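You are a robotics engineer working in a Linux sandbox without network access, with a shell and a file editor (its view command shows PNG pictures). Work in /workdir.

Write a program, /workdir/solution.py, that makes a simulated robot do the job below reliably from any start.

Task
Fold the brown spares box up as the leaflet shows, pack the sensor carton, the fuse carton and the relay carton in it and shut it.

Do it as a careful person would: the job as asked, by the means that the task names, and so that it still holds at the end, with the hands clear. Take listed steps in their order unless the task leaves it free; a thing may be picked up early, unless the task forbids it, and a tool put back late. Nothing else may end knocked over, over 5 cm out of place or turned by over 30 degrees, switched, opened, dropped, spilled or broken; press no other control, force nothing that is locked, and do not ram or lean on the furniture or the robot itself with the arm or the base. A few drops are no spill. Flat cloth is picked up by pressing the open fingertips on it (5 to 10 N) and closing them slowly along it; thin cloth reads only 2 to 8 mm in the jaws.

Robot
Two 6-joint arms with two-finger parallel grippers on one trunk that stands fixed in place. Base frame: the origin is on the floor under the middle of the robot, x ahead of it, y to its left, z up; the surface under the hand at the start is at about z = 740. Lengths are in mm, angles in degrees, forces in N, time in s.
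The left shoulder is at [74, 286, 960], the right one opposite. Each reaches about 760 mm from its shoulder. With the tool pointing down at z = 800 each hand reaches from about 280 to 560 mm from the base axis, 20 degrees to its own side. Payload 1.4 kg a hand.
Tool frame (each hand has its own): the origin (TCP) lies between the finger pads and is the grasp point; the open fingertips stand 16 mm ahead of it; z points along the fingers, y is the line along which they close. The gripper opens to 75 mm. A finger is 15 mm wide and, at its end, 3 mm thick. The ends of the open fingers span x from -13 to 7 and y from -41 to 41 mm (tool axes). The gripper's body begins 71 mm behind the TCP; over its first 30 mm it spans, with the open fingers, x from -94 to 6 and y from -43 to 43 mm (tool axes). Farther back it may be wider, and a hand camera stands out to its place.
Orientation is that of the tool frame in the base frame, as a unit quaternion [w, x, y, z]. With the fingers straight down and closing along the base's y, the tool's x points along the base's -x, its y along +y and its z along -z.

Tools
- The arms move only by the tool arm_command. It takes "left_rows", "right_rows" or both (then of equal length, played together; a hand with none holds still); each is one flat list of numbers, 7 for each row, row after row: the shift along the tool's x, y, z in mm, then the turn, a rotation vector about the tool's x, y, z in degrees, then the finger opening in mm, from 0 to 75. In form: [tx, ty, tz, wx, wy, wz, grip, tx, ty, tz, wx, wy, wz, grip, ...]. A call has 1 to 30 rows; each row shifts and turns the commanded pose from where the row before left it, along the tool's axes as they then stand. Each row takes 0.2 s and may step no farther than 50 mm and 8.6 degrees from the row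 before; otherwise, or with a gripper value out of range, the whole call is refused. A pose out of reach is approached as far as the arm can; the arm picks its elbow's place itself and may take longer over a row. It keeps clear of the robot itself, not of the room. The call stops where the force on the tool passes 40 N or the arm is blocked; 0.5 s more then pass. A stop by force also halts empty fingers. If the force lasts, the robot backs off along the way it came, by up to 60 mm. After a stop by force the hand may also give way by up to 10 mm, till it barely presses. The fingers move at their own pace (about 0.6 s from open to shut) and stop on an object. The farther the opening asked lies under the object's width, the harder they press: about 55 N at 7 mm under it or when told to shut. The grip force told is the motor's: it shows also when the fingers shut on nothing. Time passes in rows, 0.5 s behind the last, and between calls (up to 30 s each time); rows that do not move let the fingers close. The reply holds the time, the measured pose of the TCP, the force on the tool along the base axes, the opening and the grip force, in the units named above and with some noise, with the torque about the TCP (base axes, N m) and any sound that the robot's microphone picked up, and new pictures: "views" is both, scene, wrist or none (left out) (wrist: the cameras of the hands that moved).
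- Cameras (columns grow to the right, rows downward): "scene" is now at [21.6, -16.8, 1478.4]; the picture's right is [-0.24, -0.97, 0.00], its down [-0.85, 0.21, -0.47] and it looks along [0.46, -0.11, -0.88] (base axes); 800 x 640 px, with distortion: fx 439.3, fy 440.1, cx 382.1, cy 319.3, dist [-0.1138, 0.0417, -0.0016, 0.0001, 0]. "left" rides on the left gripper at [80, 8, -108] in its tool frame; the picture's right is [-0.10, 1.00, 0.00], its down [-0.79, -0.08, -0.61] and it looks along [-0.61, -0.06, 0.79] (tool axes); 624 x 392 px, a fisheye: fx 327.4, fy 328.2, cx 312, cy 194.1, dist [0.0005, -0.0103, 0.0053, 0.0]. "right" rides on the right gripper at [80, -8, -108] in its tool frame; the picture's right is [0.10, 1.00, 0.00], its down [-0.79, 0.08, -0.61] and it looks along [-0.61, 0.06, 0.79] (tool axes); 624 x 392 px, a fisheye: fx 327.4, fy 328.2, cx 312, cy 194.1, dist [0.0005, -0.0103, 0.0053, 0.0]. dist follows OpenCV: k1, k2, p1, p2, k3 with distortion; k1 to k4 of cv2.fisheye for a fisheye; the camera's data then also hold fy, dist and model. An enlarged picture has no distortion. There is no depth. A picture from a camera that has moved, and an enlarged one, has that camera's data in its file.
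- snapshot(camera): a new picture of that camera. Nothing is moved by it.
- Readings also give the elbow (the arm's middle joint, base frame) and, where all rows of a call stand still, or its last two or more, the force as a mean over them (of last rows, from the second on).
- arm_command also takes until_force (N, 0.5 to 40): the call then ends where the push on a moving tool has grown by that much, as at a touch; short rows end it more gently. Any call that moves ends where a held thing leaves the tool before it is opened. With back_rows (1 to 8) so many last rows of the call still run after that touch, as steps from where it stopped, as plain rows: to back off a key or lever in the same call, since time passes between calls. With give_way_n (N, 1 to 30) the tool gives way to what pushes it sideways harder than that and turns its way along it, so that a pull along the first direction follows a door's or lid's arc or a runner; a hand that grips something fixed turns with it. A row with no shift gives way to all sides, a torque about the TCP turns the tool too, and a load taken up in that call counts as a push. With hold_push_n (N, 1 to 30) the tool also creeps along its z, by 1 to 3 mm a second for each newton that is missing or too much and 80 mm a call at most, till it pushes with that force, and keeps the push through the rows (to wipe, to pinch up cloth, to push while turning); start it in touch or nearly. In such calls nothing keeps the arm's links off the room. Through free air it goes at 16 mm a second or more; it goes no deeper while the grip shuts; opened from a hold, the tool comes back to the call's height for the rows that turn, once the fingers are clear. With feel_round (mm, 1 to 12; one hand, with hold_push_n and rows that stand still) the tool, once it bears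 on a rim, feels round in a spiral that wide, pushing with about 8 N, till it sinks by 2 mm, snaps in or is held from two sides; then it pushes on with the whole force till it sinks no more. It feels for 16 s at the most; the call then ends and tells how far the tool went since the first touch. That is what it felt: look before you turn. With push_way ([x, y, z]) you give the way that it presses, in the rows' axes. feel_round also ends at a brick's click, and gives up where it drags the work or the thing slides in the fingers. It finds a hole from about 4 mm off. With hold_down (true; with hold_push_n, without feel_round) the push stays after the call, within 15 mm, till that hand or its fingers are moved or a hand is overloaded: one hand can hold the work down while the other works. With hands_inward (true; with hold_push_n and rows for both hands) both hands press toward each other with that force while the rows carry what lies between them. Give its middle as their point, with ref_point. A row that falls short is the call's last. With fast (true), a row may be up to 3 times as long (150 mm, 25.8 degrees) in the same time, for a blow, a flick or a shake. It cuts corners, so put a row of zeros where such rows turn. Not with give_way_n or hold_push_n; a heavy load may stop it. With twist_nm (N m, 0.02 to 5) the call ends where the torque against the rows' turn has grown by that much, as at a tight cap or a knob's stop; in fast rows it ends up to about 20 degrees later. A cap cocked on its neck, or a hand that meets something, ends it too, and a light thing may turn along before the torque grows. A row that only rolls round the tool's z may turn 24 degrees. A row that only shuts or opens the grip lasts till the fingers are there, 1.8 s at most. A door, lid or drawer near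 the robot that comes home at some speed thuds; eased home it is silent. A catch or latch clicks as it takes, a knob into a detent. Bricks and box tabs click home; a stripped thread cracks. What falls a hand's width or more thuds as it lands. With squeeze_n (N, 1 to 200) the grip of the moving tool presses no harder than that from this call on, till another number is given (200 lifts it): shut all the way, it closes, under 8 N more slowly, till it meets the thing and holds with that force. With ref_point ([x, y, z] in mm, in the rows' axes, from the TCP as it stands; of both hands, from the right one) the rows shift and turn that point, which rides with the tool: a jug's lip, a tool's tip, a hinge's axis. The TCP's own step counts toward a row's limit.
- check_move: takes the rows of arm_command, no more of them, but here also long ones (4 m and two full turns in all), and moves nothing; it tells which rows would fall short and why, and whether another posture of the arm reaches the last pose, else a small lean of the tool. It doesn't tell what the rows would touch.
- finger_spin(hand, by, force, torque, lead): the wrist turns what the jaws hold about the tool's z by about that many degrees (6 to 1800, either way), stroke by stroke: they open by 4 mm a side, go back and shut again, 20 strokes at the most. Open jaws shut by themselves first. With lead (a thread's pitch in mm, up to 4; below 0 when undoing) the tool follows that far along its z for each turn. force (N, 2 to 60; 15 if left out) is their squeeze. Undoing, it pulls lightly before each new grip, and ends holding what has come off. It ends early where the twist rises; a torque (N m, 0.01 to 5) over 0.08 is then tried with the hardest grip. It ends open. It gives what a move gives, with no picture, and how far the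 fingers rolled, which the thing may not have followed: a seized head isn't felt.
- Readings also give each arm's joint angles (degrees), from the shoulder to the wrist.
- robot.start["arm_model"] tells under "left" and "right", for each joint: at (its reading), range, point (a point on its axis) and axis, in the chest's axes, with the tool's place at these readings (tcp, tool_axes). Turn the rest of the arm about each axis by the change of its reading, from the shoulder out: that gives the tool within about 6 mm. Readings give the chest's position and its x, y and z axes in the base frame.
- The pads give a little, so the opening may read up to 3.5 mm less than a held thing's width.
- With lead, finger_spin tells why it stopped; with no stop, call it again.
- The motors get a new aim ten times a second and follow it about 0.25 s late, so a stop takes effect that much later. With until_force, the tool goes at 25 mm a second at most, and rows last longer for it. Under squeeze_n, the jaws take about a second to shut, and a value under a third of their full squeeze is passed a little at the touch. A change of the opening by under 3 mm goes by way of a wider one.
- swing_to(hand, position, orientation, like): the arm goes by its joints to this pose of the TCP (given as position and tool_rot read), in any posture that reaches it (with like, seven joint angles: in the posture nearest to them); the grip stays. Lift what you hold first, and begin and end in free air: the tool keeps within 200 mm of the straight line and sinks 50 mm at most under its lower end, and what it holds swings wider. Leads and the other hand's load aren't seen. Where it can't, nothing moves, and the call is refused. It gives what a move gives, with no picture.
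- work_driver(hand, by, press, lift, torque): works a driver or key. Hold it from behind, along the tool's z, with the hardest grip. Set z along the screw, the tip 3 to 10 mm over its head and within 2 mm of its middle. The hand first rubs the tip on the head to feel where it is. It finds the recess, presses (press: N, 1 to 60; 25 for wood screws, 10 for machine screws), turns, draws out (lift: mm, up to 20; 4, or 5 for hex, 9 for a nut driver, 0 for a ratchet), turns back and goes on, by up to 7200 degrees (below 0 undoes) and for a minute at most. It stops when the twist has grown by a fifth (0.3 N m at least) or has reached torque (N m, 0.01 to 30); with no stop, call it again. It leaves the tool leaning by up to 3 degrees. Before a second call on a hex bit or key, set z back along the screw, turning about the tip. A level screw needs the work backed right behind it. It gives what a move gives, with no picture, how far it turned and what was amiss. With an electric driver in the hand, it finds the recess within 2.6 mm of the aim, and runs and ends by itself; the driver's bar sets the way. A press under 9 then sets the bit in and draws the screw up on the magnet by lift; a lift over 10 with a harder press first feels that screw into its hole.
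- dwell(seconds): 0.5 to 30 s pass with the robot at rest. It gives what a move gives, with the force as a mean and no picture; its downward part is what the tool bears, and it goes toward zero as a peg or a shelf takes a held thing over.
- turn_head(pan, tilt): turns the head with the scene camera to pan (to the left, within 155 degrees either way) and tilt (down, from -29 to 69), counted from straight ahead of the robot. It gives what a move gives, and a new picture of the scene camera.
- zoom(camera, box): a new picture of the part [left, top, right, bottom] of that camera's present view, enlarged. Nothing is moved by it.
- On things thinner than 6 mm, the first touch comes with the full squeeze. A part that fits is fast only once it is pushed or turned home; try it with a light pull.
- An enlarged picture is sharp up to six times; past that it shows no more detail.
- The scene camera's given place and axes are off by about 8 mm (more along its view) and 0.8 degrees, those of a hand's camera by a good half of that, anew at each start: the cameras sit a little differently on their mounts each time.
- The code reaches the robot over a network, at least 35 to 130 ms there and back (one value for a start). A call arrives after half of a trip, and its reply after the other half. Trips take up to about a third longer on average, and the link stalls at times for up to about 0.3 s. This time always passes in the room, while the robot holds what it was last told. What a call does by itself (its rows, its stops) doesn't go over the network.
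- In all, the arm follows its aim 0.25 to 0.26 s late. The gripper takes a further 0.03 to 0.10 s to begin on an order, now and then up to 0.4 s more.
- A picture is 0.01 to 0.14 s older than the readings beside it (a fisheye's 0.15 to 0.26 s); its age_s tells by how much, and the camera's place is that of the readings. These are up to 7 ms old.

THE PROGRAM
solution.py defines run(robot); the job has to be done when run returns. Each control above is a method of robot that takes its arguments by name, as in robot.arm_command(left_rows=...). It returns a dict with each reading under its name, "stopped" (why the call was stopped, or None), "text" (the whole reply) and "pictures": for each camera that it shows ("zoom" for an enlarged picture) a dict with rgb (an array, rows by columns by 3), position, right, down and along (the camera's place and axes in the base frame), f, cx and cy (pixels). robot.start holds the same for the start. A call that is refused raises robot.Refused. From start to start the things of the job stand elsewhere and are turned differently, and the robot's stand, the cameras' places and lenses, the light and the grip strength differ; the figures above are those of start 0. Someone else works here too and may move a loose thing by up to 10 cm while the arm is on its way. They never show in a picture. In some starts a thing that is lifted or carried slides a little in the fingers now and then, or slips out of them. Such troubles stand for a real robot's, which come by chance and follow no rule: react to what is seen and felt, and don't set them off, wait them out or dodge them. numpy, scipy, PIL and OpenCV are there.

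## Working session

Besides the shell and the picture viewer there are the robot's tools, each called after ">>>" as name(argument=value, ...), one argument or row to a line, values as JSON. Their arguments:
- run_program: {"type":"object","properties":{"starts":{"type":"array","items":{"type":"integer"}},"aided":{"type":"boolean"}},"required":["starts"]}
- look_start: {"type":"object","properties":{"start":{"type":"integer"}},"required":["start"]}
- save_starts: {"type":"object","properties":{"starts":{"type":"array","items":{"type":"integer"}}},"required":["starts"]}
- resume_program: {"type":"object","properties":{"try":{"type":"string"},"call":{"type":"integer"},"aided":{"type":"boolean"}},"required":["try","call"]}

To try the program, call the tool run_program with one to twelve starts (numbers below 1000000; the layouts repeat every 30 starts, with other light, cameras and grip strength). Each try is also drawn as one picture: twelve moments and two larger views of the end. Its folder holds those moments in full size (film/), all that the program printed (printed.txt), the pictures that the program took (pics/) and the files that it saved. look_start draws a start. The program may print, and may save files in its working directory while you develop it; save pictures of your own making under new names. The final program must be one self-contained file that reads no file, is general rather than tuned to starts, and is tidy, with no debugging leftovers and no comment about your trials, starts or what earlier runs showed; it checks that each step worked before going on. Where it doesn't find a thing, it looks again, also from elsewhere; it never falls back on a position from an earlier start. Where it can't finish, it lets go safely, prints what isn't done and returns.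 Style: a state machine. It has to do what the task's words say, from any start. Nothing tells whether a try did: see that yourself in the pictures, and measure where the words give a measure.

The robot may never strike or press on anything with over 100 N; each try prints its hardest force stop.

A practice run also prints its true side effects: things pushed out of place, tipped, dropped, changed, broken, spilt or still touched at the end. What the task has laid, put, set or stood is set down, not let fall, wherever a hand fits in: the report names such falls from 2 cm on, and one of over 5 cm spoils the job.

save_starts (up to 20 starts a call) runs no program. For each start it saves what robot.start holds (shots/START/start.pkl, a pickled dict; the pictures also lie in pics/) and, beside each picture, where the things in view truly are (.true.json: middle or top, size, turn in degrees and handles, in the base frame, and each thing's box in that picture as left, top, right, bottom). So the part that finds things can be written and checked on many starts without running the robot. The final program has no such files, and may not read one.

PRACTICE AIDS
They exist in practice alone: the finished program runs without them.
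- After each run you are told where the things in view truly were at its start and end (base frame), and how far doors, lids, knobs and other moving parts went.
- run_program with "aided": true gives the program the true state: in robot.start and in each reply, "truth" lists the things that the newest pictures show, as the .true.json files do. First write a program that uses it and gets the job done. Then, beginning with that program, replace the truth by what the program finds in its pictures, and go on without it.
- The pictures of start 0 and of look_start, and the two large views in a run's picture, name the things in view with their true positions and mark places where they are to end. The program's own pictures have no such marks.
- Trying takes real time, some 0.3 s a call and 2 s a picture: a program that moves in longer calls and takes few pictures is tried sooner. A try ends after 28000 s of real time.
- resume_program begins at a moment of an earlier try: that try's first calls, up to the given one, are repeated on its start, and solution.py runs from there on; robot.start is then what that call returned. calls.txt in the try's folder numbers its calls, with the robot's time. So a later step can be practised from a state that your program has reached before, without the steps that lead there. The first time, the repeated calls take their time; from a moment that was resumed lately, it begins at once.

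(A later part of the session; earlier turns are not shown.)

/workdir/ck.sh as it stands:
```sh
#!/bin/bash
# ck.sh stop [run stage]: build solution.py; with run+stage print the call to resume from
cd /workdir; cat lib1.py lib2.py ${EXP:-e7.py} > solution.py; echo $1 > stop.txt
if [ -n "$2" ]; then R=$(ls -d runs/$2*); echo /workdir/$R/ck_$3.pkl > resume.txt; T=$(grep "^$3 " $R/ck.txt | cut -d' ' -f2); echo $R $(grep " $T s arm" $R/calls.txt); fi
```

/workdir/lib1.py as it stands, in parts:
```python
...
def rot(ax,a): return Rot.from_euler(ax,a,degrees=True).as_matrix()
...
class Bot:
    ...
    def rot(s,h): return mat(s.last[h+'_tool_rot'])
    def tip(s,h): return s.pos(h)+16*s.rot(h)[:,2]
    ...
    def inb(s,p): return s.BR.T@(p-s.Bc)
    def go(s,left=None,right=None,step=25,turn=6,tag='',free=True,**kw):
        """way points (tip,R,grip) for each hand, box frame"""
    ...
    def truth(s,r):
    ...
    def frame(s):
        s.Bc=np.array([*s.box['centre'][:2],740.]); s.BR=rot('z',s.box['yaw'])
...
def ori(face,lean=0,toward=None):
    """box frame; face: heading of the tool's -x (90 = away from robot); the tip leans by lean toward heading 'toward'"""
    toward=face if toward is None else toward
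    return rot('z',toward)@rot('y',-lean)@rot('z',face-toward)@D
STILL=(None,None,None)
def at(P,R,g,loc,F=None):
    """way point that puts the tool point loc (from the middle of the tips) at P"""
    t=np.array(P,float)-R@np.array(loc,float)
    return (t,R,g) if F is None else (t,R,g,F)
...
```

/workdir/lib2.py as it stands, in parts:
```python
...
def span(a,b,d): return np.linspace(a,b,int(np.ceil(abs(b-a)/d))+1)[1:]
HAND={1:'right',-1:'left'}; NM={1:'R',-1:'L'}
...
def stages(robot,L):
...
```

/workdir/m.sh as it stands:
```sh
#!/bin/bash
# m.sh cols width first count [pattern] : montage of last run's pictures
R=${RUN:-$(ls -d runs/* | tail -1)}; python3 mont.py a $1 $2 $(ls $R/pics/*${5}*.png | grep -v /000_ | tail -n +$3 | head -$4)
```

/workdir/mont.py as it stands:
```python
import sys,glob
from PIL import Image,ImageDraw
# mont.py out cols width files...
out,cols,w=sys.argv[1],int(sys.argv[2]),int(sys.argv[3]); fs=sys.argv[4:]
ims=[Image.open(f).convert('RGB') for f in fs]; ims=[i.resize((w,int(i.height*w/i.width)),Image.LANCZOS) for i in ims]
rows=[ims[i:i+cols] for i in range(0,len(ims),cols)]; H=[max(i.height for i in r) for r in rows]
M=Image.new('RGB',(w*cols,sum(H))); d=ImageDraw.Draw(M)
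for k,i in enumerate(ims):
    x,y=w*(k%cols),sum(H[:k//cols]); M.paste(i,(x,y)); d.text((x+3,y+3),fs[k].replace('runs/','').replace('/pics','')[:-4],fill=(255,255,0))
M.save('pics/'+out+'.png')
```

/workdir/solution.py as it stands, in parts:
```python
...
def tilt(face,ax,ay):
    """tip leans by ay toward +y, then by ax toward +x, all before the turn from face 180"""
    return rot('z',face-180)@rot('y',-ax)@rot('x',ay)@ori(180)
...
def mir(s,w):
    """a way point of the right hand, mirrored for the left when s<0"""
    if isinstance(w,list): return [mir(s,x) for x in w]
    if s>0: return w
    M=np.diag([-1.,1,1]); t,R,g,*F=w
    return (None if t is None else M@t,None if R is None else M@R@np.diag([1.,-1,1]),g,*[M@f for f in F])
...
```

>>> run_program(
  starts=[9],
  aided=true,
)

```text
start 9: the program ran to its end; ended at 89 s after 64 calls; force stops 0; side effects: spares box is still touched; picture: runs/038_start9/film.png
truly, at the start (base frame, mm): brown spares box middle [382.0, -9.0, 741.0], turned -100.0 degrees; sensor carton middle [440.0, 360.0, 752.0], turned -113.0 degrees; brown spares box inside top [383.0, -9.0, 743.0], turned -100.0 degrees; fuse carton middle [457.0, -315.0, 750.0], turned -175.0 degrees; relay carton middle [311.0, -227.0, 753.0], turned 16.0 degrees; brown spares box left front ear middle [312.0, 126.0, 741.0], turned to 0.0 degrees (shut 90.0, open 0.0); brown spares box front wall middle [292.0, 7.0, 741.0], turned to -0.0 degrees (shut 90.0, open 0.0); brown spares box left side middle [403.0, 110.0, 741.0], turned to 0.0 degrees (shut 90.0, open 0.0); brown spares box wall top middle [270.0, 11.0, 741.0], turned to -0.0 degrees (shut 90.0, open 0.0); brown spares box inner wall middle [249.0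, 15.0, 741.0], turned to -0.0 degrees (shut 90.0, open 0.0); brown spares box left back ear middle [491.0, 94.0, 741.0], turned to 0.0 degrees (shut 90.0, open 0.0); brown spares box back wall middle [471.0, -24.0, 741.0], turned to -0.0 degrees (shut 90.0, open 0.0); brown spares box right front ear middle [271.0, -111.0, 741.0], turned to 0.0 degrees (shut 90.0, open 0.0); brown spares box right side middle [361.0, -127.0, 741.0], turned to 0.0 degrees (shut 90.0, open 0.0); brown spares box right back ear middle [449.0, -143.0, 741.0], turned to 0.0 degrees (shut 90.0, open 0.0); brown spares box left lid wing middle [577.0, 70.0, 741.0], turned to 0.0 degrees (shut 90.0, open 0.0)
truly, at the end (base frame, mm): brown spares box middle [382.0, -5.0, 741.0], turned -100.0 degrees; sensor carton middle [440.0, 360.0, 752.0], turned -113.0 degrees; brown spares box inside top [383.0, -6.0, 743.0], turned -100.0 degrees; fuse carton middle [457.0, -315.0, 750.0], turned -175.0 degrees; relay carton middle [311.0, -227.0, 753.0], turned 16.0 degrees; brown spares box left side middle [403.0, 113.0, 741.0], turned to 0.0 degrees (shut 90.0, open 0.0); brown spares box front wall middle [292.0, 10.0, 741.0], turned to 0.0 degrees (shut 90.0, open 0.0); brown spares box back wall middle [471.0, -21.0, 741.0], turned to 0.1 degrees (shut 90.0, open 0.0); brown spares box right side middle [361.0, -124.0, 742.0], turned to 0.1 degrees (shut 90.0, open 0.0); brown spares box left back ear middle [491.0, 98.0, 742.0], turned to 0.3 degrees (shut 90.0, open 0.0); brown spares box wall top middle [270.0, 14.0, 742.0], turned to -0.0 degrees (shut 90.0, open 0.0); brown spares box left front ear middle [312.0, 129.0, 742.0], turned to 0.1 degrees (shut 90.0, open 0.0); brown spares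 box right front ear middle [271.0, -108.0, 742.0], turned to 0.0 degrees (shut 90.0, open 0.0); brown spares box right back ear middle [450.0, -139.0, 742.0], turned to 0.1 degrees (shut 90.0, open 0.0); brown spares box inner wall middle [249.0, 18.0, 742.0], turned to -0.0 degrees (shut 90.0, open 0.0); brown spares box lid middle [555.0, -36.0, 742.0], turned to -0.1 degrees (shut 90.0, open 0.0)
truly, parts that move: brown spares box left front ear turns from 90 (shut) to 0 (open) degrees: 0 at the start, 0 to 0.1 on the way, 0.1 at the end; brown spares box front wall turns from 90 (shut) to 0 (open) degrees: -0 at the start, -0 to -0 on the way, 0 at the end; brown spares box left side turns from 90 (shut) to 0 (open) degrees: 0 at the start, 0 to 8.8 on the way, 0 at the end; brown spares box wall top turns from 90 (shut) to 0 (open) degrees: -0 at the start, -0 to -0 on the way, -0 at the end; brown spares box inner wall turns from 90 (shut) to 0 (open) degrees: -0 at the start, -0 to -0 on the way, -0 at the end; brown spares box left back ear turns from 90 (shut) to 0 (open) degrees: 0 at the start, 0 to 0.3 on the way, 0.3 at the end; brown spares box back wall turns from 90 (shut) to 0 (open) degrees: -0 at the start, -0 to 0.1 on the way, 0.1 at the end; brown spares box right front ear turns from 90 (shut) to 0 (open) degrees: 0 at the start, 0 to 0 on the way, 0 at the end
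.5 -2.9] g 60.6
18 5      t29.1 l tip [-101.4   -0.9   11. ] err [ 9.3 -0.9  0.4] F [-8.6 -1.3 -2.8] g 60.6
       LS=3 box [382, -8, 741] -100 tilt 0
20 10     t31.4 l tip [-101.1   -0.6   12.6] err [ 9.3 -0.6 -1.4] F [-8.4  2.3 -4.9] g 60.7
       LS=5 box [382, -8, 741] -100 tilt 0
22 20     t33.8 l tip [-61.3  -4.9  31.9] err [47.6 -4.9 11.4] F [ 0.1 -1.2 -2.8] g 60.1
       box [382, -7, 741] -100 tilt 0
TRY 60 14 18
25 in     t39.0 l tip [-100.4   -1.8    8.3] err [10.3 -1.8  1.1] F [-13.3  -5.4  -0.4] g 60.8
27 2      t41.3 l tip [-100.2   -1.6    9.3] err [10.5 -1.6  0.7] F [-11.6  -0.4  -2.3] g 60.8
       LS=1 box [382, -7, 741] -100 tilt 0
29 5      t43.7 l tip [-100.5   -1.7    9.9] err [10.2 -1.7 -0.7] F [-11.1  -0.2  -3.8] g 60.8
       LS=2 box [382, -7, 741] -100 tilt 0
31 10     t46.0 l tip [-100.3   -2.    10.7] err [10.1 -2.  -3.2] F [-11.   -0.7  -3.9] g 60.8
       LS=3 box [382, -7, 741] -100 tilt 0
33 20     t48.4 l tip [-99.6  -1.6  14.5] err [ 9.3 -1.6 -6. ] F [-11.6  -0.5  -5.2] g 60.8
       LS=9 box [382, -7, 741] -100 tilt 0
TRY 60 20 13
36 in     t53.6 l tip [-103.8   -0.6   11. ] err [ 7.8 -0.6  0.8] F [-8.8 -4.3  2.2] g 60.6
       box [382, -7, 741] -100 tilt 0
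38 2      t55.9 l tip [-103.6   -0.7   11.8] err [ 8.  -0.7  0.2] F [-8.7 -2.3 -1.8] g 60.6
40 5      t58.3 l tip [-103.8   -0.4   12.9] err [ 7.8 -0.4 -0.7] F [-8.5  1.6 -3.9] g 60.6
       LS=1 box [382, -7, 741] -100 tilt 0
42 10     t60.6 l tip [-69.   -7.9  28. ] err [42.3 -7.9 11.1] F [-0.4 -1.6 -3. ] g 60.1
       box [382, -6, 741] -100 tilt 0
TRY 0 22 13
45 in     t65.8 l tip [-134.8   -2.5   -0.4] err [ 5.  -2.5 -0.4] F [-10.7  -3.3   3.2] g 0.0
47 2      t68.1 l tip [-135.1   -2.7    0.6] err [ 4.8 -2.7 -0.7] F [-9.8  1.4 -1.1] g 0.0
49 5      t70.5 l tip [-135.3   -2.9    1.2] err [ 4.5 -2.9 -2.1] F [-9.3  0.4 -2.7] g 0.0
51 10     t72.8 l tip [-134.8   -2.1    3.7] err [ 4.7 -2.1 -3. ] F [-9.4  1.5 -4.5] g 0.0
       LS=4 box [382, -6, 741] -100 tilt 0
53 20     t75.2 l tip [-92.6  -7.   25.1] err [45.4 -7.  12. ] F [ 0.3 -0.6 -2.5] g 0.0
       box [382, -6, 741] -100 tilt 0
TRY 0 35 13
56 in     t80.5 l tip [-135.6   -1.5   -0.7] err [ 4.2 -1.5 -0.7] F [-12.2   4.2  -0.1] g 0.0
58 2      t82.9 l tip [-135.7   -3.7   -0. ] err [ 4.1 -3.7 -1.4] F [-10.1   7.   -2.4] g 0.0
60 5      t85.2 l tip [-135.7   -5.     0.7] err [ 4.1 -5.  -2.7] F [-10.2   3.1  -1.2] g 0.0
62 10     t87.6 l tip [-115.5   -9.8    9.8] err [24.  -9.8  3.1] F [-0.8  1.  -1.9] g 0.0
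```

```bash
cd /workdir && ./m.sh 5 320 1 25 zoom
```

```text
(no output)
```

View /workdir/pics/a.png

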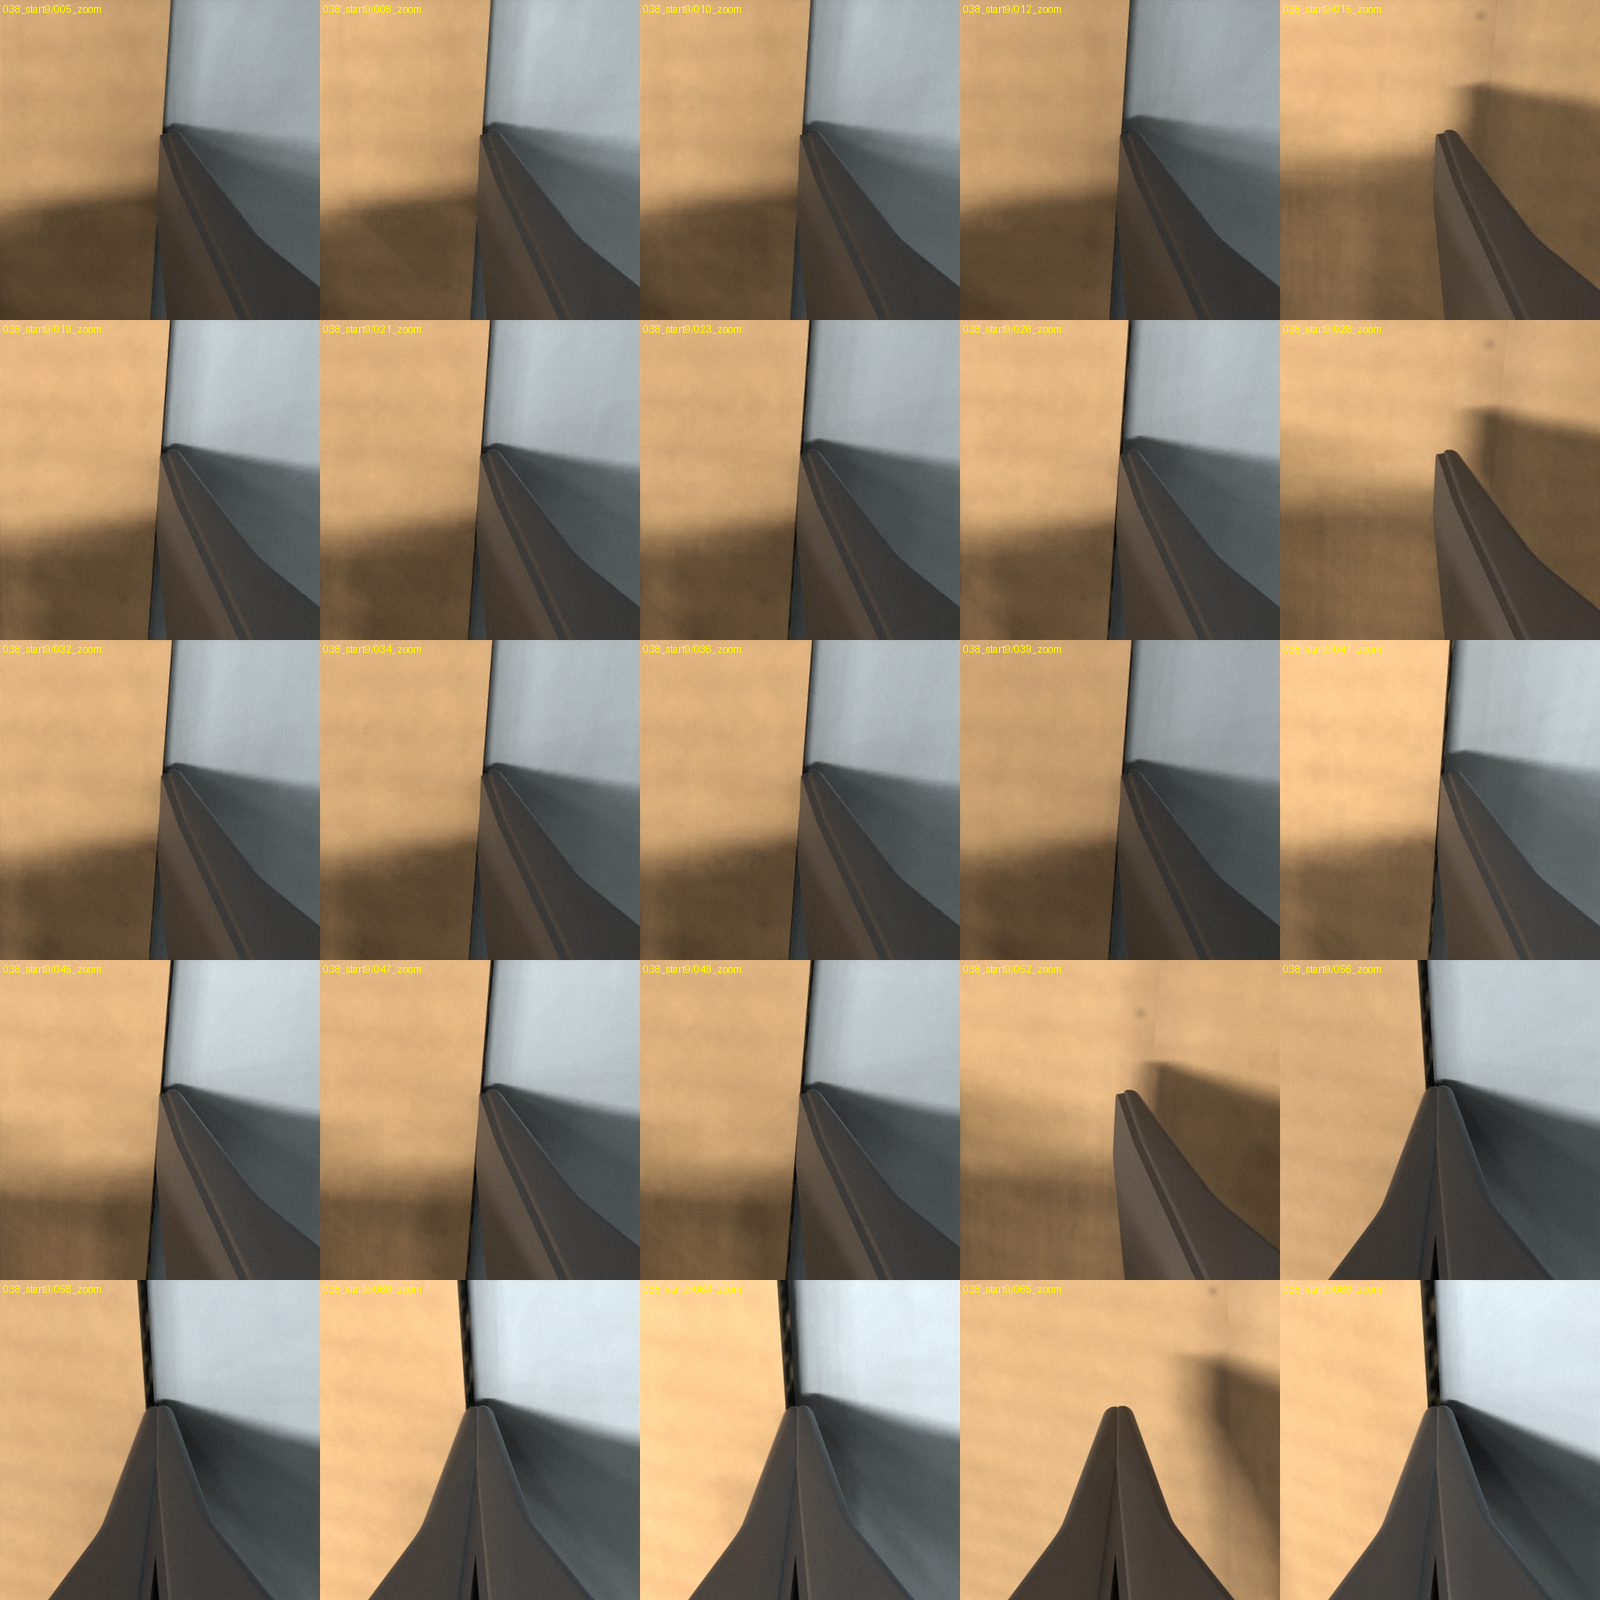

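```bash
cd /workdir && cat > e7.py <<'E'
def look(b,tag='look'):
    b.go(left=[STILL],right=[STILL],tag=None,views='both'); b.truth(b.last); b.frame()
def side(b,s):
    H=ori(90,30,0); X=139.8; Y=0; g=50; R=ori(90,11,180); N=21; HX=-10
    def A(P,F=None): return at(P,R,g,(0,-g/2,0),F)
    go(b,s,[A([X+8,Y,70]),A([X+8,Y,20])],[([HX,Y,70],H,0),([HX,Y,20],H,0)],tag=None)
    go(b,s,[A([X+7,Y,0]),A([X+7,Y,0],[0,0,-5])],[([HX,Y,3],H,0),([HX,Y,3],H,0,[0,0,-35])],tag=None,step=8)
    go(b,s,[A([X,Y,0],[-8,0,-5])]+[A([X-8,Y,0],[-N,0,-f]) for f in (5,5,4,3,2,1,0)],(None,None,None,[9,0,-35]),tag='in',step=3,views='wrist')
    def w(a,r,N,T):
        c,n=np.cos(np.radians(a)),np.sin(np.radians(a)); F=np.array([-N*c-T*n,0,-N*n+T*c])
        return A([101.5+r*c+1.5*n+.4*F[0],Y,1.5+r*n-1.5*c],F)
    go(b,s,[w(a,38.3,N,min(6.5,a*.5)) for a in span(0,12,.7)],tag='12',views='wrist')
    go(b,s,[w(a,38.3,N,min(6.5,a*.5)) for a in span(12,22,1)],tag='22',views='wrist')
    go(b,s,[w(a,38.3,np.interp(a,[22,50],[N,8]),6.5) for a in span(22,50,2)],tag='50',views='wrist')
    go(b,s,[w(a,np.interp(a,[50,90],[38,28]),np.interp(a,[50,90],[8,0]),6) for a in span(50,90,5)],tag='90',views='wrist')
    go(b,s,[w(a,29,0,np.interp(a,[90,148],[6,14])) for a in span(90,148,6)],tag='148',views='wrist')
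    b.r.dwell(seconds=6); go(b,s,[STILL],tag='held',views='wrist')
    go(b,s,[w(a,29,0,np.interp(a,[90,148],[0,8])) for a in span(148,70,12)]+[A([125,Y,70])],tag='rel',views='wrist')
    go(b,s,None,[([HX,Y,3],H,0),([-20,Y,80],H,0)],tag=None)
def side_r(b): side(b,1); look(b)
def side_l(b): side(b,-1); look(b)
def run(robot): stages(robot,[side_r,side_l])
E
./ck.sh none
```

```text
(no output)
```

>>> run_program(
  starts=[9],
  aided=true,
)

```text
start 9: the program ran to its end; ended at 74 s after 28 calls; force stops 0; side effects: none; picture: runs/039_start9/film.png
truly, at the start (base frame, mm): brown spares box middle [382.0, -9.0, 741.0], turned -100.0 degrees; sensor carton middle [440.0, 360.0, 752.0], turned -113.0 degrees; brown spares box inside top [383.0, -9.0, 743.0], turned -100.0 degrees; fuse carton middle [457.0, -315.0, 750.0], turned -175.0 degrees; relay carton middle [311.0, -227.0, 753.0], turned 16.0 degrees; brown spares box left front ear middle [312.0, 126.0, 741.0], turned to 0.0 degrees (shut 90.0, open 0.0); brown spares box front wall middle [292.0, 7.0, 741.0], turned to -0.0 degrees (shut 90.0, open 0.0); brown spares box left side middle [403.0, 110.0, 741.0], turned to 0.0 degrees (shut 90.0, open 0.0); brown spares box wall top middle [270.0, 11.0, 741.0], turned to -0.0 degrees (shut 90.0, open 0.0); brown spares box inner wall middle [249.0, 15.0, 741.0], turned to -0.0 degrees (shut 90.0, open 0.0); brown spares box left back ear middle [491.0, 94.0, 741.0], turned to 0.0 degrees (shut 90.0, open 0.0); brown spares box back wall middle [471.0, -24.0, 741.0], turned to -0.0 degrees (shut 90.0, open 0.0); brown spares box right front ear middle [271.0, -111.0, 741.0], turned to 0.0 degrees (shut 90.0, open 0.0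); brown spares box right side middle [361.0, -127.0, 741.0], turned to 0.0 degrees (shut 90.0, open 0.0); brown spares box right back ear middle [449.0, -143.0, 741.0], turned to 0.0 degrees (shut 90.0, open 0.0); brown spares box left lid wing middle [577.0, 70.0, 741.0], turned to 0.0 degrees (shut 90.0, open 0.0)
truly, at the end (base frame, mm): brown spares box middle [381.0, -5.0, 741.0], turned -100.0 degrees; sensor carton middle [440.0, 360.0, 752.0], turned -113.0 degrees; brown spares box inside top [382.0, -6.0, 743.0], turned -100.0 degrees; fuse carton middle [457.0, -315.0, 750.0], turned -175.0 degrees; relay carton middle [311.0, -227.0, 753.0], turned 16.0 degrees; brown spares box left side middle [402.0, 114.0, 742.0], turned to 0.1 degrees (shut 90.0, open 0.0); brown spares box left back ear middle [490.0, 98.0, 742.0], turned to 0.1 degrees (shut 90.0, open 0.0); brown spares box left front ear middle [311.0, 129.0, 742.0], turned to 0.0 degrees (shut 90.0, open 0.0); brown spares box front wall middle [291.0, 11.0, 742.0], turned to 0.0 degrees (shut 90.0, open 0.0); brown spares box right side middle [360.0, -124.0, 742.0], turned to 0.1 degrees (shut 90.0, open 0.0); brown spares box back wall middle [470.0, -21.0, 741.0], turned to 0.0 degrees (shut 90.0, open 0.0); brown spares box wall top middle [269.0, 14.0, 742.0], turned to -0.0 degrees (shut 90.0, open 0.0); brown spares box right front ear middle [270.0, -108.0, 742.0], turned to 0.0 degrees (shut 90.0, open 0.0); brown spares box inner wall middle [248.0, 18.0, 742.0], turned to -0.0 degrees (shut 90.0, open 0.0); brown spares box right back ear middle [449.0, -139.0, 742.0], turned to 0.1 degrees (shut 90.0, open 0.0); brown spares box left lid wing middle [576.0, 73.0, 742.0], turned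 to -0.0 degrees (shut 90.0, open 0.0)
truly, parts that move: brown spares box left front ear turns from 90 (shut) to 0 (open) degrees: 0 at the start, 0 to 0 on the way, 0 at the end; brown spares box front wall turns from 90 (shut) to 0 (open) degrees: -0 at the start, -0 to -0 on the way, 0 at the end; brown spares box left side turns from 90 (shut) to 0 (open) degrees: 0 at the start, 0 to 11.6 on the way, 0.1 at the end; brown spares box wall top turns from 90 (shut) to 0 (open) degrees: -0 at the start, -0 to -0 on the way, -0 at the end; brown spares box inner wall turns from 90 (shut) to 0 (open) degrees: -0 at the start, -0 to -0 on the way, -0 at the end; brown spares box left back ear turns from 90 (shut) to 0 (open) degrees: 0 at the start, 0 to 0.1 on the way, 0.1 at the end; brown spares box back wall turns from 90 (shut) to 0 (open) degrees: -0 at the start, -0 to 0.1 on the way, 0 at the end; brown spares box right front ear turns from 90 (shut) to 0 (open) degrees: 0 at the start, 0 to 0 on the way, 0 at the end
       box [382, -9, 741] -100 tilt 0
== side_r
3 in     t8.2 l tip [-9.  -9.1 -3. ] err [ 1.  -9.1 -6. ] F [-9.7  3.7 28.9] g 0.0
3 in     t8.2 r tip [110.4  -2.6   5.1] err [ 3.2 -2.6  0.4] F [15.9 -1.3 -0.8] g 51.1
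4 12     t12.6 r tip [32.  14.1 52.1] err [-74.   14.1  39.4] F [-0.1 -0.1 -1.6] g 50.1
5 22     t15.2 r tip [30. 13. 53.] err [-74.3  13.   33.7] F [ 0.2  0.6 -1.1] g 50.1
6 50     t18.7 r tip [60.5  4.6 45.3] err [-38.1   4.6  10.6] F [-1.6  0.4 -2.7] g 50.1
       box [381, -9, 741] -100 tilt 0
7 90     t20.9 r tip [54.6  6.2 44.7] err [-21.5   6.2  10.5] F [ 3.3 -4.6  0.1] g 50.1
8 148    t23.5 r tip [37.6 -3.8 11.9] err [-12.6  -3.8 -11. ] F [ 3.9 -2.7  2.5] g 50.1
9 held   t30.9 r tip [36.9 -2.8 11.3] err [-13.3  -2.8 -11.6] F [ 2.1 -2.6  2. ] g 50.1
10 rel    t33.4 r tip [97.7  3.3 75.1] err [-2.8  3.3  0.3] F [-0.1 -1.4 -1.7] g 50.1
       box [381, -10, 741] -100 tilt 0
       box [381, -9, 741] -100 tilt 0
== side_l
16 in     t44.9 l tip [-101.5    0.5    5.9] err [5.8 0.5 1.1] F [-15.1  -6.    0.5] g 50.8
16 in     t44.9 r tip [14.7 -7.7 -5.1] err [ 4.7 -7.7 -8.1] F [15.5  1.  31. ] g 0.0
       LS=1 box [381, -9, 741] -100 tilt 0
17 12     t49.1 l tip [-101.     1.2   12.5] err [ 5.1  1.2 -0.3] F [-13.7   2.2  -5.9] g 50.8
       LS=9 box [381, -9, 741] -100 tilt 0
18 22     t51.8 l tip [-100.6    1.    13.9] err [ 3.7  1.  -5.4] F [-14.4  -0.7  -3.6] g 51.0
       LS=12 box [381, -9, 741] -100 tilt 0
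19 50     t55.2 l tip [-59.9  -6.8  35.2] err [38.7 -6.8  0.5] F [ 0.5 -1.2 -2.9] g 49.7
       box [381, -8, 741] -100 tilt 0
20 90     t57.4 l tip [-57.   -0.9  38.7] err [19.1 -0.9  4.4] F [-2.1 -5.9  0.4] g 49.7
21 148    t60.0 l tip [-33.   -9.3   9.3] err [ 17.2  -9.3 -13.6] F [-2.9 -4.5  3.3] g 49.7
22 held   t67.5 l tip [-33.3  -9.3   9. ] err [ 16.9  -9.3 -13.9] F [-1.8 -3.8  4.5] g 49.7
       box [381, -7, 741] -100 tilt 0
23 rel    t69.9 l tip [-97.2   4.2  74.3] err [ 3.3  4.2 -0.5] F [ 0.3 -1.6 -1.7] g 49.7
       box [381, -5, 741] -100 tilt 0
```

```bash
cd /workdir
cat > dry.py <<'E'
import sys,pickle,numpy as np
from scipy.spatial import cKDTree
src=open('solution.py').read(); G={}; exec(src,G)
Rot=G['Rot']
def cloud(g):
    P=[]
    for z in np.arange(0,88,6):
        x0=np.interp(z,[0,40,54,62,88],[-4,-40,-60,-92,-92]); t=np.interp(z,[0,27,65,88],[1.7,7,23,23])
        for x in np.linspace(x0,7,8):
            for s in(1,-1): P+=[(x,s*g/2,-z),(x,s*(g/2+t),-z)]
    for x in np.linspace(-94,6,10):
        for y in np.linspace(-43,43,9): P+=[(x,y,-88),(x,y,-104)]
    for a in np.arange(0,6.3,.4):
        for z in np.arange(104,215,10): r=29 if z<155 else 38; P+=[(-44+r*np.cos(a),r*np.sin(a),-z)]
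    P+=[(80+x,y,-126+z) for x in(-14,14) for y in(-16,16) for z in(-14,14)]+[(x,0,-125) for x in range(-10,70,10)]
    return np.array(P)+[0,0,16]
class Fake:
    class Refused(Exception): pass
    def __init__(s,n,pose):
        s.start=pickle.load(open(f'shots/{n}/start.pkl','rb')); s.start['truth']=[dict(name='brown spares box',centre=[*pose[:2],741],yaw=pose[2],tilt=0)]
        s.st=dict(s.start); s.st['stopped']=None; s.st['text']='t:'
    def arm_command(s,left_rows=None,right_rows=None,**k):
        rows={h:np.reshape(r,(-1,7)) for h,r in(('left',left_rows),('right',right_rows)) if r}; dm=1e9; zm=1e9; xm=1e9
        for i in range(len(next(iter(rows.values())))):
            C={}
            for h in('left','right'):
                p=np.array(s.st[h+'_position']); R=G['mat'](s.st[h+'_tool_rot'])
                if h in rows:
                    r=rows[h][i]; p=p+R@r[:3]; R=R@Rot.from_rotvec(r[3:6],degrees=True).as_matrix(); s.st[h+'_position']=list(p); x,y,z,w=Rot.from_matrix(R).as_quat(); s.st[h+'_tool_rot']=[w,x,y,z]; s.st[h+'_grip_width']=round(r[6],1)
                c=cloud(s.st[h+'_grip_width']); C[h]=c@R.T+p; zm=min(zm,C[h][c[:,2]<-30,2].min()-740); lo=C[h][C[h][:,2]<930]; xm=min(xm,lo[:,0].min() if len(lo) else 1e9)
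            dm=min(dm,cKDTree(C['left']).query(C['right'])[0].min()); s.st['t']=round(s.st['t']+.2,1)
        s.st['t']=round(s.st['t']+.6,1)
        if dm<25 or zm<15 or xm<180: print(f'   ## t{s.st["t"]} hands {dm:.0f} table {zm:.0f} xmin {xm:.0f}')
        return dict(s.st)
    def dwell(s,seconds): s.st['t']+=seconds; return dict(s.st)
    def __getattr__(s,n): return lambda **k:dict(s.st)
import os; a=sys.argv[1:]; f=Fake(9,[float(x) for x in a] or [382,-9,-100]); os.chdir('/tmp')
G['Bot'].show=lambda s,tag,hs=0: tag and print('  ',tag,s.last['t'],end=';')
G['run'](f); print()
E
cat > e7.py <<'E'
def look(b,tag='look'):
    b.go(left=[STILL],right=[STILL],tag=None,views='both'); b.truth(b.last); b.frame()
def cs(a): return np.cos(np.radians(a)),np.sin(np.radians(a))
def crease1(b,s=-1):
    H=ori(90,30,0); X=139.8; Y=35; g=50; R=ori(90,6,180); P=[-120,Y,3]
    def A(P,F=None): return at(P,R,g,(0,-g/2,0),F)
    go(b,s,A([X+8,Y,20]),([-120,Y,20],H,0),tag=None)
    go(b,s,[A([X+5,Y,0]),A([X+5,Y,0],[0,0,-6])],[(P,H,0),(P,H,0,[0,0,-10])],tag=None,step=8)
    go(b,s,[A([X+3,Y,0],[-4,0,-6])]+[A([X+3,Y,0],[-12,0,-f]) for f in (6,6,5,4,3,2,1,0)],[([-113,Y,3],H,0,[10,0,-10]),(None,None,None,[9,0,-16])],tag=None,step=5)
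    def w(a,N=12,r=241):
        c,n=cs(a); return A([r*c-98.5,Y,r*n],[-N*c,0,-N*n])
    go(b,s,[w(a) for a in [*span(0,3,.5),*span(3,20,.8)]],tag='a20')
    go(b,s,[w(a) for a in span(20,42,1)],tag='a42',views='wrist')
    go(b,s,[w(a,9) for a in span(42,4,2)]+[w(3,3),w(3,0,250)],[STILL]*20+[(P,H,0),([-120,Y,30],H,0)],tag='down',views='wrist')
    go(b,s,A([X,Y,50]),([-150,Y,50],H,0),tag=None); look(b)
def crease2(b,s=1):
    H=ori(90,30,0); Y=35; R=ori(90,35,180); P=[-120,Y,3]
    go(b,s,[([152,Y,30],R,0),([152,Y,10],R,0),([152,Y,0],R,0),([152,Y,0],R,0,[0,0,-4])],[([-120,Y,30],H,0),([-120,Y,12],H,0),(P,H,0),(P,H,0,[0,0,-20])],tag=None)
    def w(a,r):
        c,n=cs(a); return ([r*c-101.5,Y,r*n],R,0)
    go(b,s,[([x,Y,0],R,0,[0,0,-4]) for x in span(152,124,5)]+[w(a,226) for a in [0,*span(0,6,1),*span(6,40,2.5)]],tag='up',views='wrist')
    go(b,s,[w(40,226)]*4+[w(a,226) for a in span(40,3,4)]+[([150,Y,8],R,0),([155,Y,40],R,0)],[STILL]*14+[(P,H,0),([-130,Y,40],H,0)],tag='down'); look(b)
def sides(b):
    Y=10
    def both(W,**k): go(b,1,W,mir(-1,W),**k)
    def w(a,r,N,T):
        c,n=cs(a); return ([101.5+r*c+3*n,Y,max(0,1.5+r*n-3*c)],ori(90,35,180),0,[-N*c-T*n,0,-N*n+T*c])
    R=ori(90,35,180)
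    both([([154,Y,30],R,0),([154,Y,10],R,0),([154,Y,0],R,0)]+[([x,Y,0],R,0,[0,0,-4]) for x in span(154,137,5)]+[([137,Y,0],R,0,[-f,0,-4]) for f in (3,6,8)],tag='in',views='wrist')
    both([([101.5+r*cs(a)[0]+3*cs(a)[1],Y,r*cs(a)[1]-2],R,0,[-8,0,0]) for a in span(4,60,4) for r in [np.interp(a,[4,60],[35,28])]],tag='60',views='wrist')
    both([w(a,28,0,np.interp(a,[90,150],[7,14])) for a in span(66,150,6)],tag='150',views='wrist')
    b.r.dwell(seconds=8); both([STILL],tag='held',views='wrist')
    both([w(a,28,0,np.interp(a,[90,150],[0,8])) for a in span(150,70,12)]+[([130,Y,70],R,0)],tag=None); look(b)
def ears(b,s):
    H=ori(90,28,0); P=[-35,20,3]
    go(b,s,([135,90,70],ori(85),0),[([-35,20,70],H,0),([-35,20,15],H,0),(P,H,0),(P,H,0,[0,0,-25])],tag=None)
    for e,face in ((1,85),(-1,225)):
        R=ori(face); lead=(5,0,0) if e>0 else (-4,0,0)
        def w(a,z=16):
            c,n=cs(a); return at([103-38*n+5*c,e*(68.2+38*c+5*n),z],R,0,lead)
        go(b,s,[w(-45,70),w(-45,30),w(-45)],tag='at',views='wrist')
        go(b,s,[w(a) for a in span(-45,152,10)],tag='152',views='wrist')
        b.r.dwell(seconds=3)
        go(b,s,[w(a) for a in span(152,70,15)]+[w(70,70)],tag='rel',views='wrist')
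    go(b,s,([130,-20,90],ori(120),0),[(P,H,0),([-40,20,70],H,0),([-130,20,80],H,0)],tag=None); look(b)
def ears_r(b): ears(b,1)
def ears_l(b): ears(b,-1)
def run(robot): stages(robot,[crease1,crease2,sides,ears_r,ears_l])
E
./ck.sh none; python3 dry.py
```

```text
       box [382, -9, 741] -100 tilt 0
== crease1
   ## t4.4 hands 205 table 10 xmin 275
   ## t7.0 hands 143 table 11 xmin 283
   ## t13.2 hands 144 table 11 xmin 283
   a20 13.2;   ## t18.2 hands 130 table 11 xmin 283
   a42 18.2;   ## t23.8 hands 150 table 11 xmin 281
   down 23.8;== crease2
   ## t29.0 hands 247 table -23 xmin 273
   ## t35.0 hands 236 table -23 xmin 280
   up 35.0;   ## t39.4 hands 236 table -23 xmin 274
   down 39.4;== sides
   in 43.8;   60 47.2;   ## t50.6 hands 138 table 12 xmin 265
   150 50.6;   ## t59.4 hands 146 table 12 xmin 265
   held 59.4;== ears_r
   ## t67.0 hands 126 table -39 xmin 270
   ## t68.4 hands 170 table -39 xmin 291
   at 68.4;   ## t73.0 hands 110 table -39 xmin 291
   152 73.0;   ## t78.4 hands 111 table -39 xmin 291
   rel 78.4;   ## t84.4 hands 99 table -39 xmin 179
   at 84.4;   ## t89.0 hands 76 table -39 xmin 173
   152 89.0;   ## t94.4 hands 78 table -39 xmin 198
   rel 94.4;   ## t100.0 hands 95 table -36 xmin 211
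== ears_l
   ## t105.2 hands 131 table -28 xmin 254
   ## t106.6 hands 175 table -28 xmin 254
   at 106.6;   ## t111.2 hands 118 table -28 xmin 254
   152 111.2;   ## t116.6 hands 114 table -28 xmin 254
   rel 116.6;   LIMIT left [-29.5  78.2  13.8  88.    0.  -18.7]
   ## t122.6 hands 108 table -28 xmin 214
   at 122.6;   ## t127.2 hands 87 table -28 xmin 197
   152 127.2;   ## t132.6 hands 85 table -28 xmin 210
   rel 132.6;   ## t138.2 hands 94 table -25 xmin 222
```

```bash
cd /workdir && sed -i "s/^G\['run'\](f)/G['KP']=G['KP']*1000\nG['run'](f)/; s/zm<15/zm<8/" dry.py && sed -i 's/R=ori(face); lead/R=ori(face,10,135); lead/' e7.py && ./ck.sh none; python3 dry.py
```

```text
       box [382, -9, 741] -100 tilt 0
== crease1
   a20 13.2;   a42 18.2;   down 23.8;== crease2
   up 35.0;   down 39.4;== sides
   in 43.8;   60 47.2;   150 50.6;   held 59.4;== ears_r
   at 68.6;   152 73.2;   rel 78.6;   ## t84.6 hands 79 table 28 xmin 165
   at 84.6;   ## t89.2 hands 59 table 28 xmin 159
   152 89.2;   rel 94.6;== ears_l
   at 107.0;   152 111.6;   rel 117.0;   at 123.0;   152 127.6;   rel 133.0;
```

>>> run_program(
  starts=[9],
  aided=true,
)

```text
start 9: the program ran to its end; ended at 140 s after 46 calls; force stops 2, the hardest at 44 N; side effects: none; picture: runs/040_start9/film.png
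truly, at the start (base frame, mm): brown spares box middle [382.0, -9.0, 741.0], turned -100.0 degrees; sensor carton middle [440.0, 360.0, 752.0], turned -113.0 degrees; brown spares box inside top [383.0, -9.0, 743.0], turned -100.0 degrees; fuse carton middle [457.0, -315.0, 750.0], turned -175.0 degrees; relay carton middle [311.0, -227.0, 753.0], turned 16.0 degrees; brown spares box left front ear middle [312.0, 126.0, 741.0], turned to 0.0 degrees (shut 90.0, open 0.0); brown spares box front wall middle [292.0, 7.0, 741.0], turned to -0.0 degrees (shut 90.0, open 0.0); brown spares box left side middle [403.0, 110.0, 741.0], turned to 0.0 degrees (shut 90.0, open 0.0); brown spares box wall top middle [270.0, 11.0, 741.0], turned to -0.0 degrees (shut 90.0, open 0.0); brown spares box inner wall middle [249.0, 15.0, 741.0], turned to -0.0 degrees (shut 90.0, open 0.0); brown spares box left back ear middle [491.0, 94.0, 741.0], turned to 0.0 degrees (shut 90.0, open 0.0); brown spares box back wall middle [471.0, -24.0, 741.0], turned to -0.0 degrees (shut 90.0, open 0.0); brown spares box right front ear middle [271.0, -111.0, 741.0], turned to 0.0 degrees (shut 90.0, open 0.0); brown spares box right side middle [361.0, -127.0, 741.0], turned to 0.0 degrees (shut 90.0, open 0.0); brown spares box right back ear middle [449.0, -143.0, 741.0], turned to 0.0 degrees (shut 90.0, open 0.0); brown spares box left lid wing middle [577.0, 70.0, 741.0], turned to 0.0 degrees (shut 90.0, open 0.0)
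truly, at the end (base frame, mm): brown spares box middle [415.0, 65.0, 742.0], turned -103.0 degrees; sensor carton middle [440.0, 360.0, 752.0], turned -113.0 degrees; brown spares box inside top [416.0, 65.0, 743.0], turned -103.0 degrees; fuse carton middle [457.0, -315.0, 750.0], turned -175.0 degrees; relay carton middle [311.0, -227.0, 753.0], turned 16.0 degrees; brown spares box right side middle [387.0, -53.0, 742.0], turned to 0.0 degrees (shut 90.0, open 0.0); brown spares box left side middle [442.0, 183.0, 742.0], turned to 0.1 degrees (shut 90.0, open 0.0); brown spares box left front ear middle [352.0, 203.0, 742.0], turned to 0.5 degrees (shut 90.0, open 0.0); brown spares box front wall middle [326.0, 85.0, 742.0], turned to 0.1 degrees (shut 90.0, open 0.0); brown spares box wall top middle [304.0, 90.0, 742.0], turned to -0.0 degrees (shut 90.0, open 0.0); brown spares box inner wall middle [283.0, 95.0, 742.0], turned to -0.0 degrees (shut 90.0, open 0.0); brown spares box right back ear middle [475.0, -72.0, 742.0], turned to 0.7 degrees (shut 90.0, open 0.0); brown spares box right front ear middle [298.0, -32.0, 742.0], turned to 0.3 degrees (shut 90.0, open 0.0); brown spares box left back ear middle [529.0, 162.0, 742.0], turned to 0.5 degrees (shut 90.0, open 0.0); brown spares box back wall middle [503.0, 45.0, 741.0], turned to -0.0 degrees (shut 90.0, open 0.0); brown spares box right lid wing middle [564.0, -83.0, 742.0], turned to 1.2 degrees (shut 90.0, open 0.0)
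truly, parts that move: brown spares box left front ear turns from 90 (shut) to 0 (open) degrees: 0 at the start, -0.1 to 0.5 on the way, 0.5 at the end; brown spares box front wall turns from 90 (shut) to 0 (open) degrees: -0 at the start, -0 to 0.2 on the way, 0.1 at the end; brown spares box left side turns from 90 (shut) to 0 (open) degrees: 0 at the start, -0.2 to 1 on the way, 0.1 at the end; brown spares box wall top turns from 90 (shut) to 0 (open) degrees: -0 at the start, -0 to -0 on the way, -0 at the end; brown spares box inner wall turns from 90 (shut) to 0 (open) degrees: -0 at the start, -0 to -0 on the way, -0 at the end; brown spares box left back ear turns from 90 (shut) to 0 (open) degrees: 0 at the start, 0 to 0.5 on the way, 0.5 at the end; brown spares box back wall turns from 90 (shut) to 0 (open) degrees: -0 at the start, -0 to 0.2 on the way, -0 at the end; brown spares box right front ear turns from 90 (shut) to 0 (open) degrees: 0 at the start, 0 to 0.3 on the way, 0.3 at the end
 F [-0.8 -0.7  0.8] g 0.0
       RLW=1 box [379, 0, 742] -101 tilt 0
16 60     t48.5 l tip [-99.3   5.   23.5] err [18.8 -5.   1.2] F [-1.6  4.6 -2.3] g 0.0
16 60     t48.5 r tip [107.9   7.4  27.4] err [-10.2  -2.6   5.1] F [ 0.8 -0.7 -4.6] g 0.0
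17 150    t52.0 l tip [-70.4  -5.1   1.2] err [  8.3 -15.1 -16.9] F [-1.1 -0.8  5. ] g 0.0
17 150    t52.0 r tip [85.2 -1.5  2.5] err [  6.4 -11.5 -15.6] F [ 2.8 -2.8  5.6] g 0.0
       RLW=1 box [379, 0, 741] -101 tilt 0
18 held   t61.4 l tip [-70.4  -5.1   1. ] err [  8.3 -15.1 -17.1] F [-2.6 -0.7  6.5] g 0.0
18 held   t61.4 r tip [85.1 -1.5  2.3] err [  6.3 -11.5 -15.8] F [ 3.8 -3.4  7. ] g 0.0
== ears_r
23 at     t70.8 r tip [143.3  88.6  12.5] err [ 9.4 -7.9 -4. ] F [-0.1 -0.2  2.3] g 0.0
24 152    t75.5 r tip [91.4 37.8  8.3] err [10.2 -4.2 -8.2] F [-3.4  4.7 -2.6] g 0.0
25 rel    t81.5 r tip [73.6 92.3 63.3] err [ 4.1  1.4 -7.2] F [ 0.6 -1.2 -1.7] g 0.0
   ! right hand out of reach, approached as far as the arm can: row 26 (row 26: the arm would meet the robot's body; short by 12.0 mm and 0.0 degrees)
26 at     t87.3 r tip [149.4 -93.2  39.3] err [13.1 -4.4 23.3] F [0.5 1.4 1.8] g 0.0
       box [379, 0, 741] -101 tilt 0
   ! right hand out of reach, approached as far as the arm can: row 2 (row 2: the arm would meet the robot's body; short by 4.0 mm and 0.0 degrees)
27 152    t88.4 r tip [137.3 -96.9  39.6] err [ 53.7 -62.7  23.6] F [ 3.5 -1.1  0.8] g 0.0
   ! right hand out of reach, approached as far as the arm can: row 1 (row 1: the arm would meet the robot's body; short by 10.0 mm and 3.0 degrees)
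28 rel    t92.8 r tip [137.5 -97.4  39.7] err [ 65.6 -14.3 -30.3] F [3.8 0.4 0.2] g 0.0
== ears_l
   ! stopped in row 15 (right hand): the force on the tool passed its limit at 44 N (the readings are from after the stop); the commanded pose is now the measured one
33 at     t105.4 l tip [-135.2   94.3   18.9] err [-1.4 -2.2  2.4] F [0.6 0.3 1.2] g 0.0
       box [387, 16, 741] -102 tilt 0
34 152    t110.2 l tip [-82.9  40.1  12. ] err [-1.7 -1.8 -4.5] F [ 2.5  6.3 -1.5] g 0.0
35 rel    t116.3 l tip [-70.9  91.6  64.4] err [-1.4  0.7 -6.1] F [ 0.3 -1.6 -1.1] g 0.0
       RLW=1 box [387, 17, 741] -102 tilt 0
36 at     t122.3 l tip [-139.7  -96.    15.4] err [-3.5 -7.3 -0.6] F [1.1 0.7 2. ] g 0.0
37 152    t126.9 l tip [-82.4 -35.1  16.9] err [ 1.2 -0.9  0.9] F [-1.1 -4.7  1. ] g 0.0
38 rel    t133.0 l tip [-68.5 -77.6  72.7] err [3.4 5.5 2.7] F [-1.8  0.5 -2.7] g 0.0
       RLW=1 box [415, 65, 742] -103 tilt 0
```

```bash
cd /workdir && head -12 runs/040_start9/printed.txt
```

```text
       box [382, -9, 741] -100 tilt 0
== crease1
4 a20    t13.9 l tip [-61.1  26.   77.8] err [42.  -9.  -7.3] F [-0.1 -0.  -1.7] g 50.1
5 a42    t18.9 l tip [-25.7  28.6 149.1] err [ 30.   -6.4 -14.8] F [-4.3 -9.7 -2.6] g 50.1
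       RLW=1 box [383, 4, 741] -100 tilt 0
6 down   t24.7 l tip [-121.8   37.3   19.1] err [4.5 2.3 3.4] F [ 1.4  5.  -0.2] g 50.1
6 down   t24.7 r tip [115.7  36.2  32.2] err [-4.3  1.2  2.2] F [-1.3 -0.3 -2.8] g 0.0
       RLW=1 box [382, 2, 742] -100 tilt 0
== crease2
11 up     t36.0 r tip [ 72.   36.3 143. ] err [ 0.3  1.3 -2.3] F [ 0.4 -0.4 -3. ] g 0.0
       box [382, 2, 742] -100 tilt 0
12 down   t40.5 l tip [-126.1   39.2   43. ] err [3.9 4.2 3. ] F [ 1.2 -0.9 -1. ] g 0.0
```

```bash
cd /workdir && cat > e8.py <<'E'
def trial(b,s,g,lean,pitch,yaw,N):
    X=139.8; Y=35; h=HAND[s]
    R=rot('z',yaw)@rot('y',lean)@rot('x',pitch)@ori(90)
    loc=(5 if pitch>0 else -3 if pitch<0 else 0,-g/2,0)
    def A(P,F=None): return at(P,R,g,loc,F)
    go(b,s,[A([X+9,Y,18]),A([X+9,Y,8]),A([X+9,Y,3]),A([X+9,Y,0]),A([X+8,Y,0],[0,0,-6]),A([X+4,Y,0],[-2,0,-6]),A([X,Y,0],[-3,0,-6]),A([X-3,Y,0],[-N*.7,0,-6])]+[A([X-4,Y,0],[-N,0,-6])],tag=None)
    p0=b.inb(b.tip(h)); F0=b.BR.T@b.last[h+'_force']
    go(b,s,[A([X-4,Y,0],[-N,0,-f]) for f in (5,4,3,2,1,0)]+[A([X-4,Y,z],[-N,0,0]) for z in (2,4,6,8,10,13,16)],tag=None,views='wrist')
    b.truth(b.last); d=b.inb(b.tip(h))-p0
    print('T',h[0],g,lean,pitch,yaw,N,'OK ' if b.box['tilt']>0 else '-- ',d,F0)
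    ok=abs(d[0])<5
    go(b,s,([A([X-4,Y,6],[-N,0,0])] if ok else [A([X-4,Y,20])])+[A([X+9,Y,15])],tag=None); b.frame()
def run(robot):
    b=Bot(robot); H=ori(90,30,0); P=[-120,35,3]
    for s in (-1,1):
        go(b,s,[([140,35,70],ori(90),70)],[([-120,35,70],H,0),([-120,35,15],H,0),(P,H,0),(P,H,0,[0,0,-20]),(P,H,0,[3,0,-20])],tag=None)
        for a in [(70,4,0,0,10),(70,8,0,0,10),(70,13,0,0,10),(70,18,0,0,10),(70,8,0,0,6),(70,8,0,0,14),(70,8,8,0,10),(70,8,-8,0,10),(70,8,-20,0,10),(70,8,0,10,10),(70,8,0,-10,10),(70,8,-10,10,10),(70,8,-10,-10,10),(0,8,0,0,10),(0,15,0,0,10),(0,22,0,0,10)]: trial(b,s,*a)
        go(b,s,[([140,35,70],ori(90),0)],[(P,H,0),([-120,35,70],H,0)],tag=None)
E
EXP=e8.py ./ck.sh none
```

```text
(no output)
```

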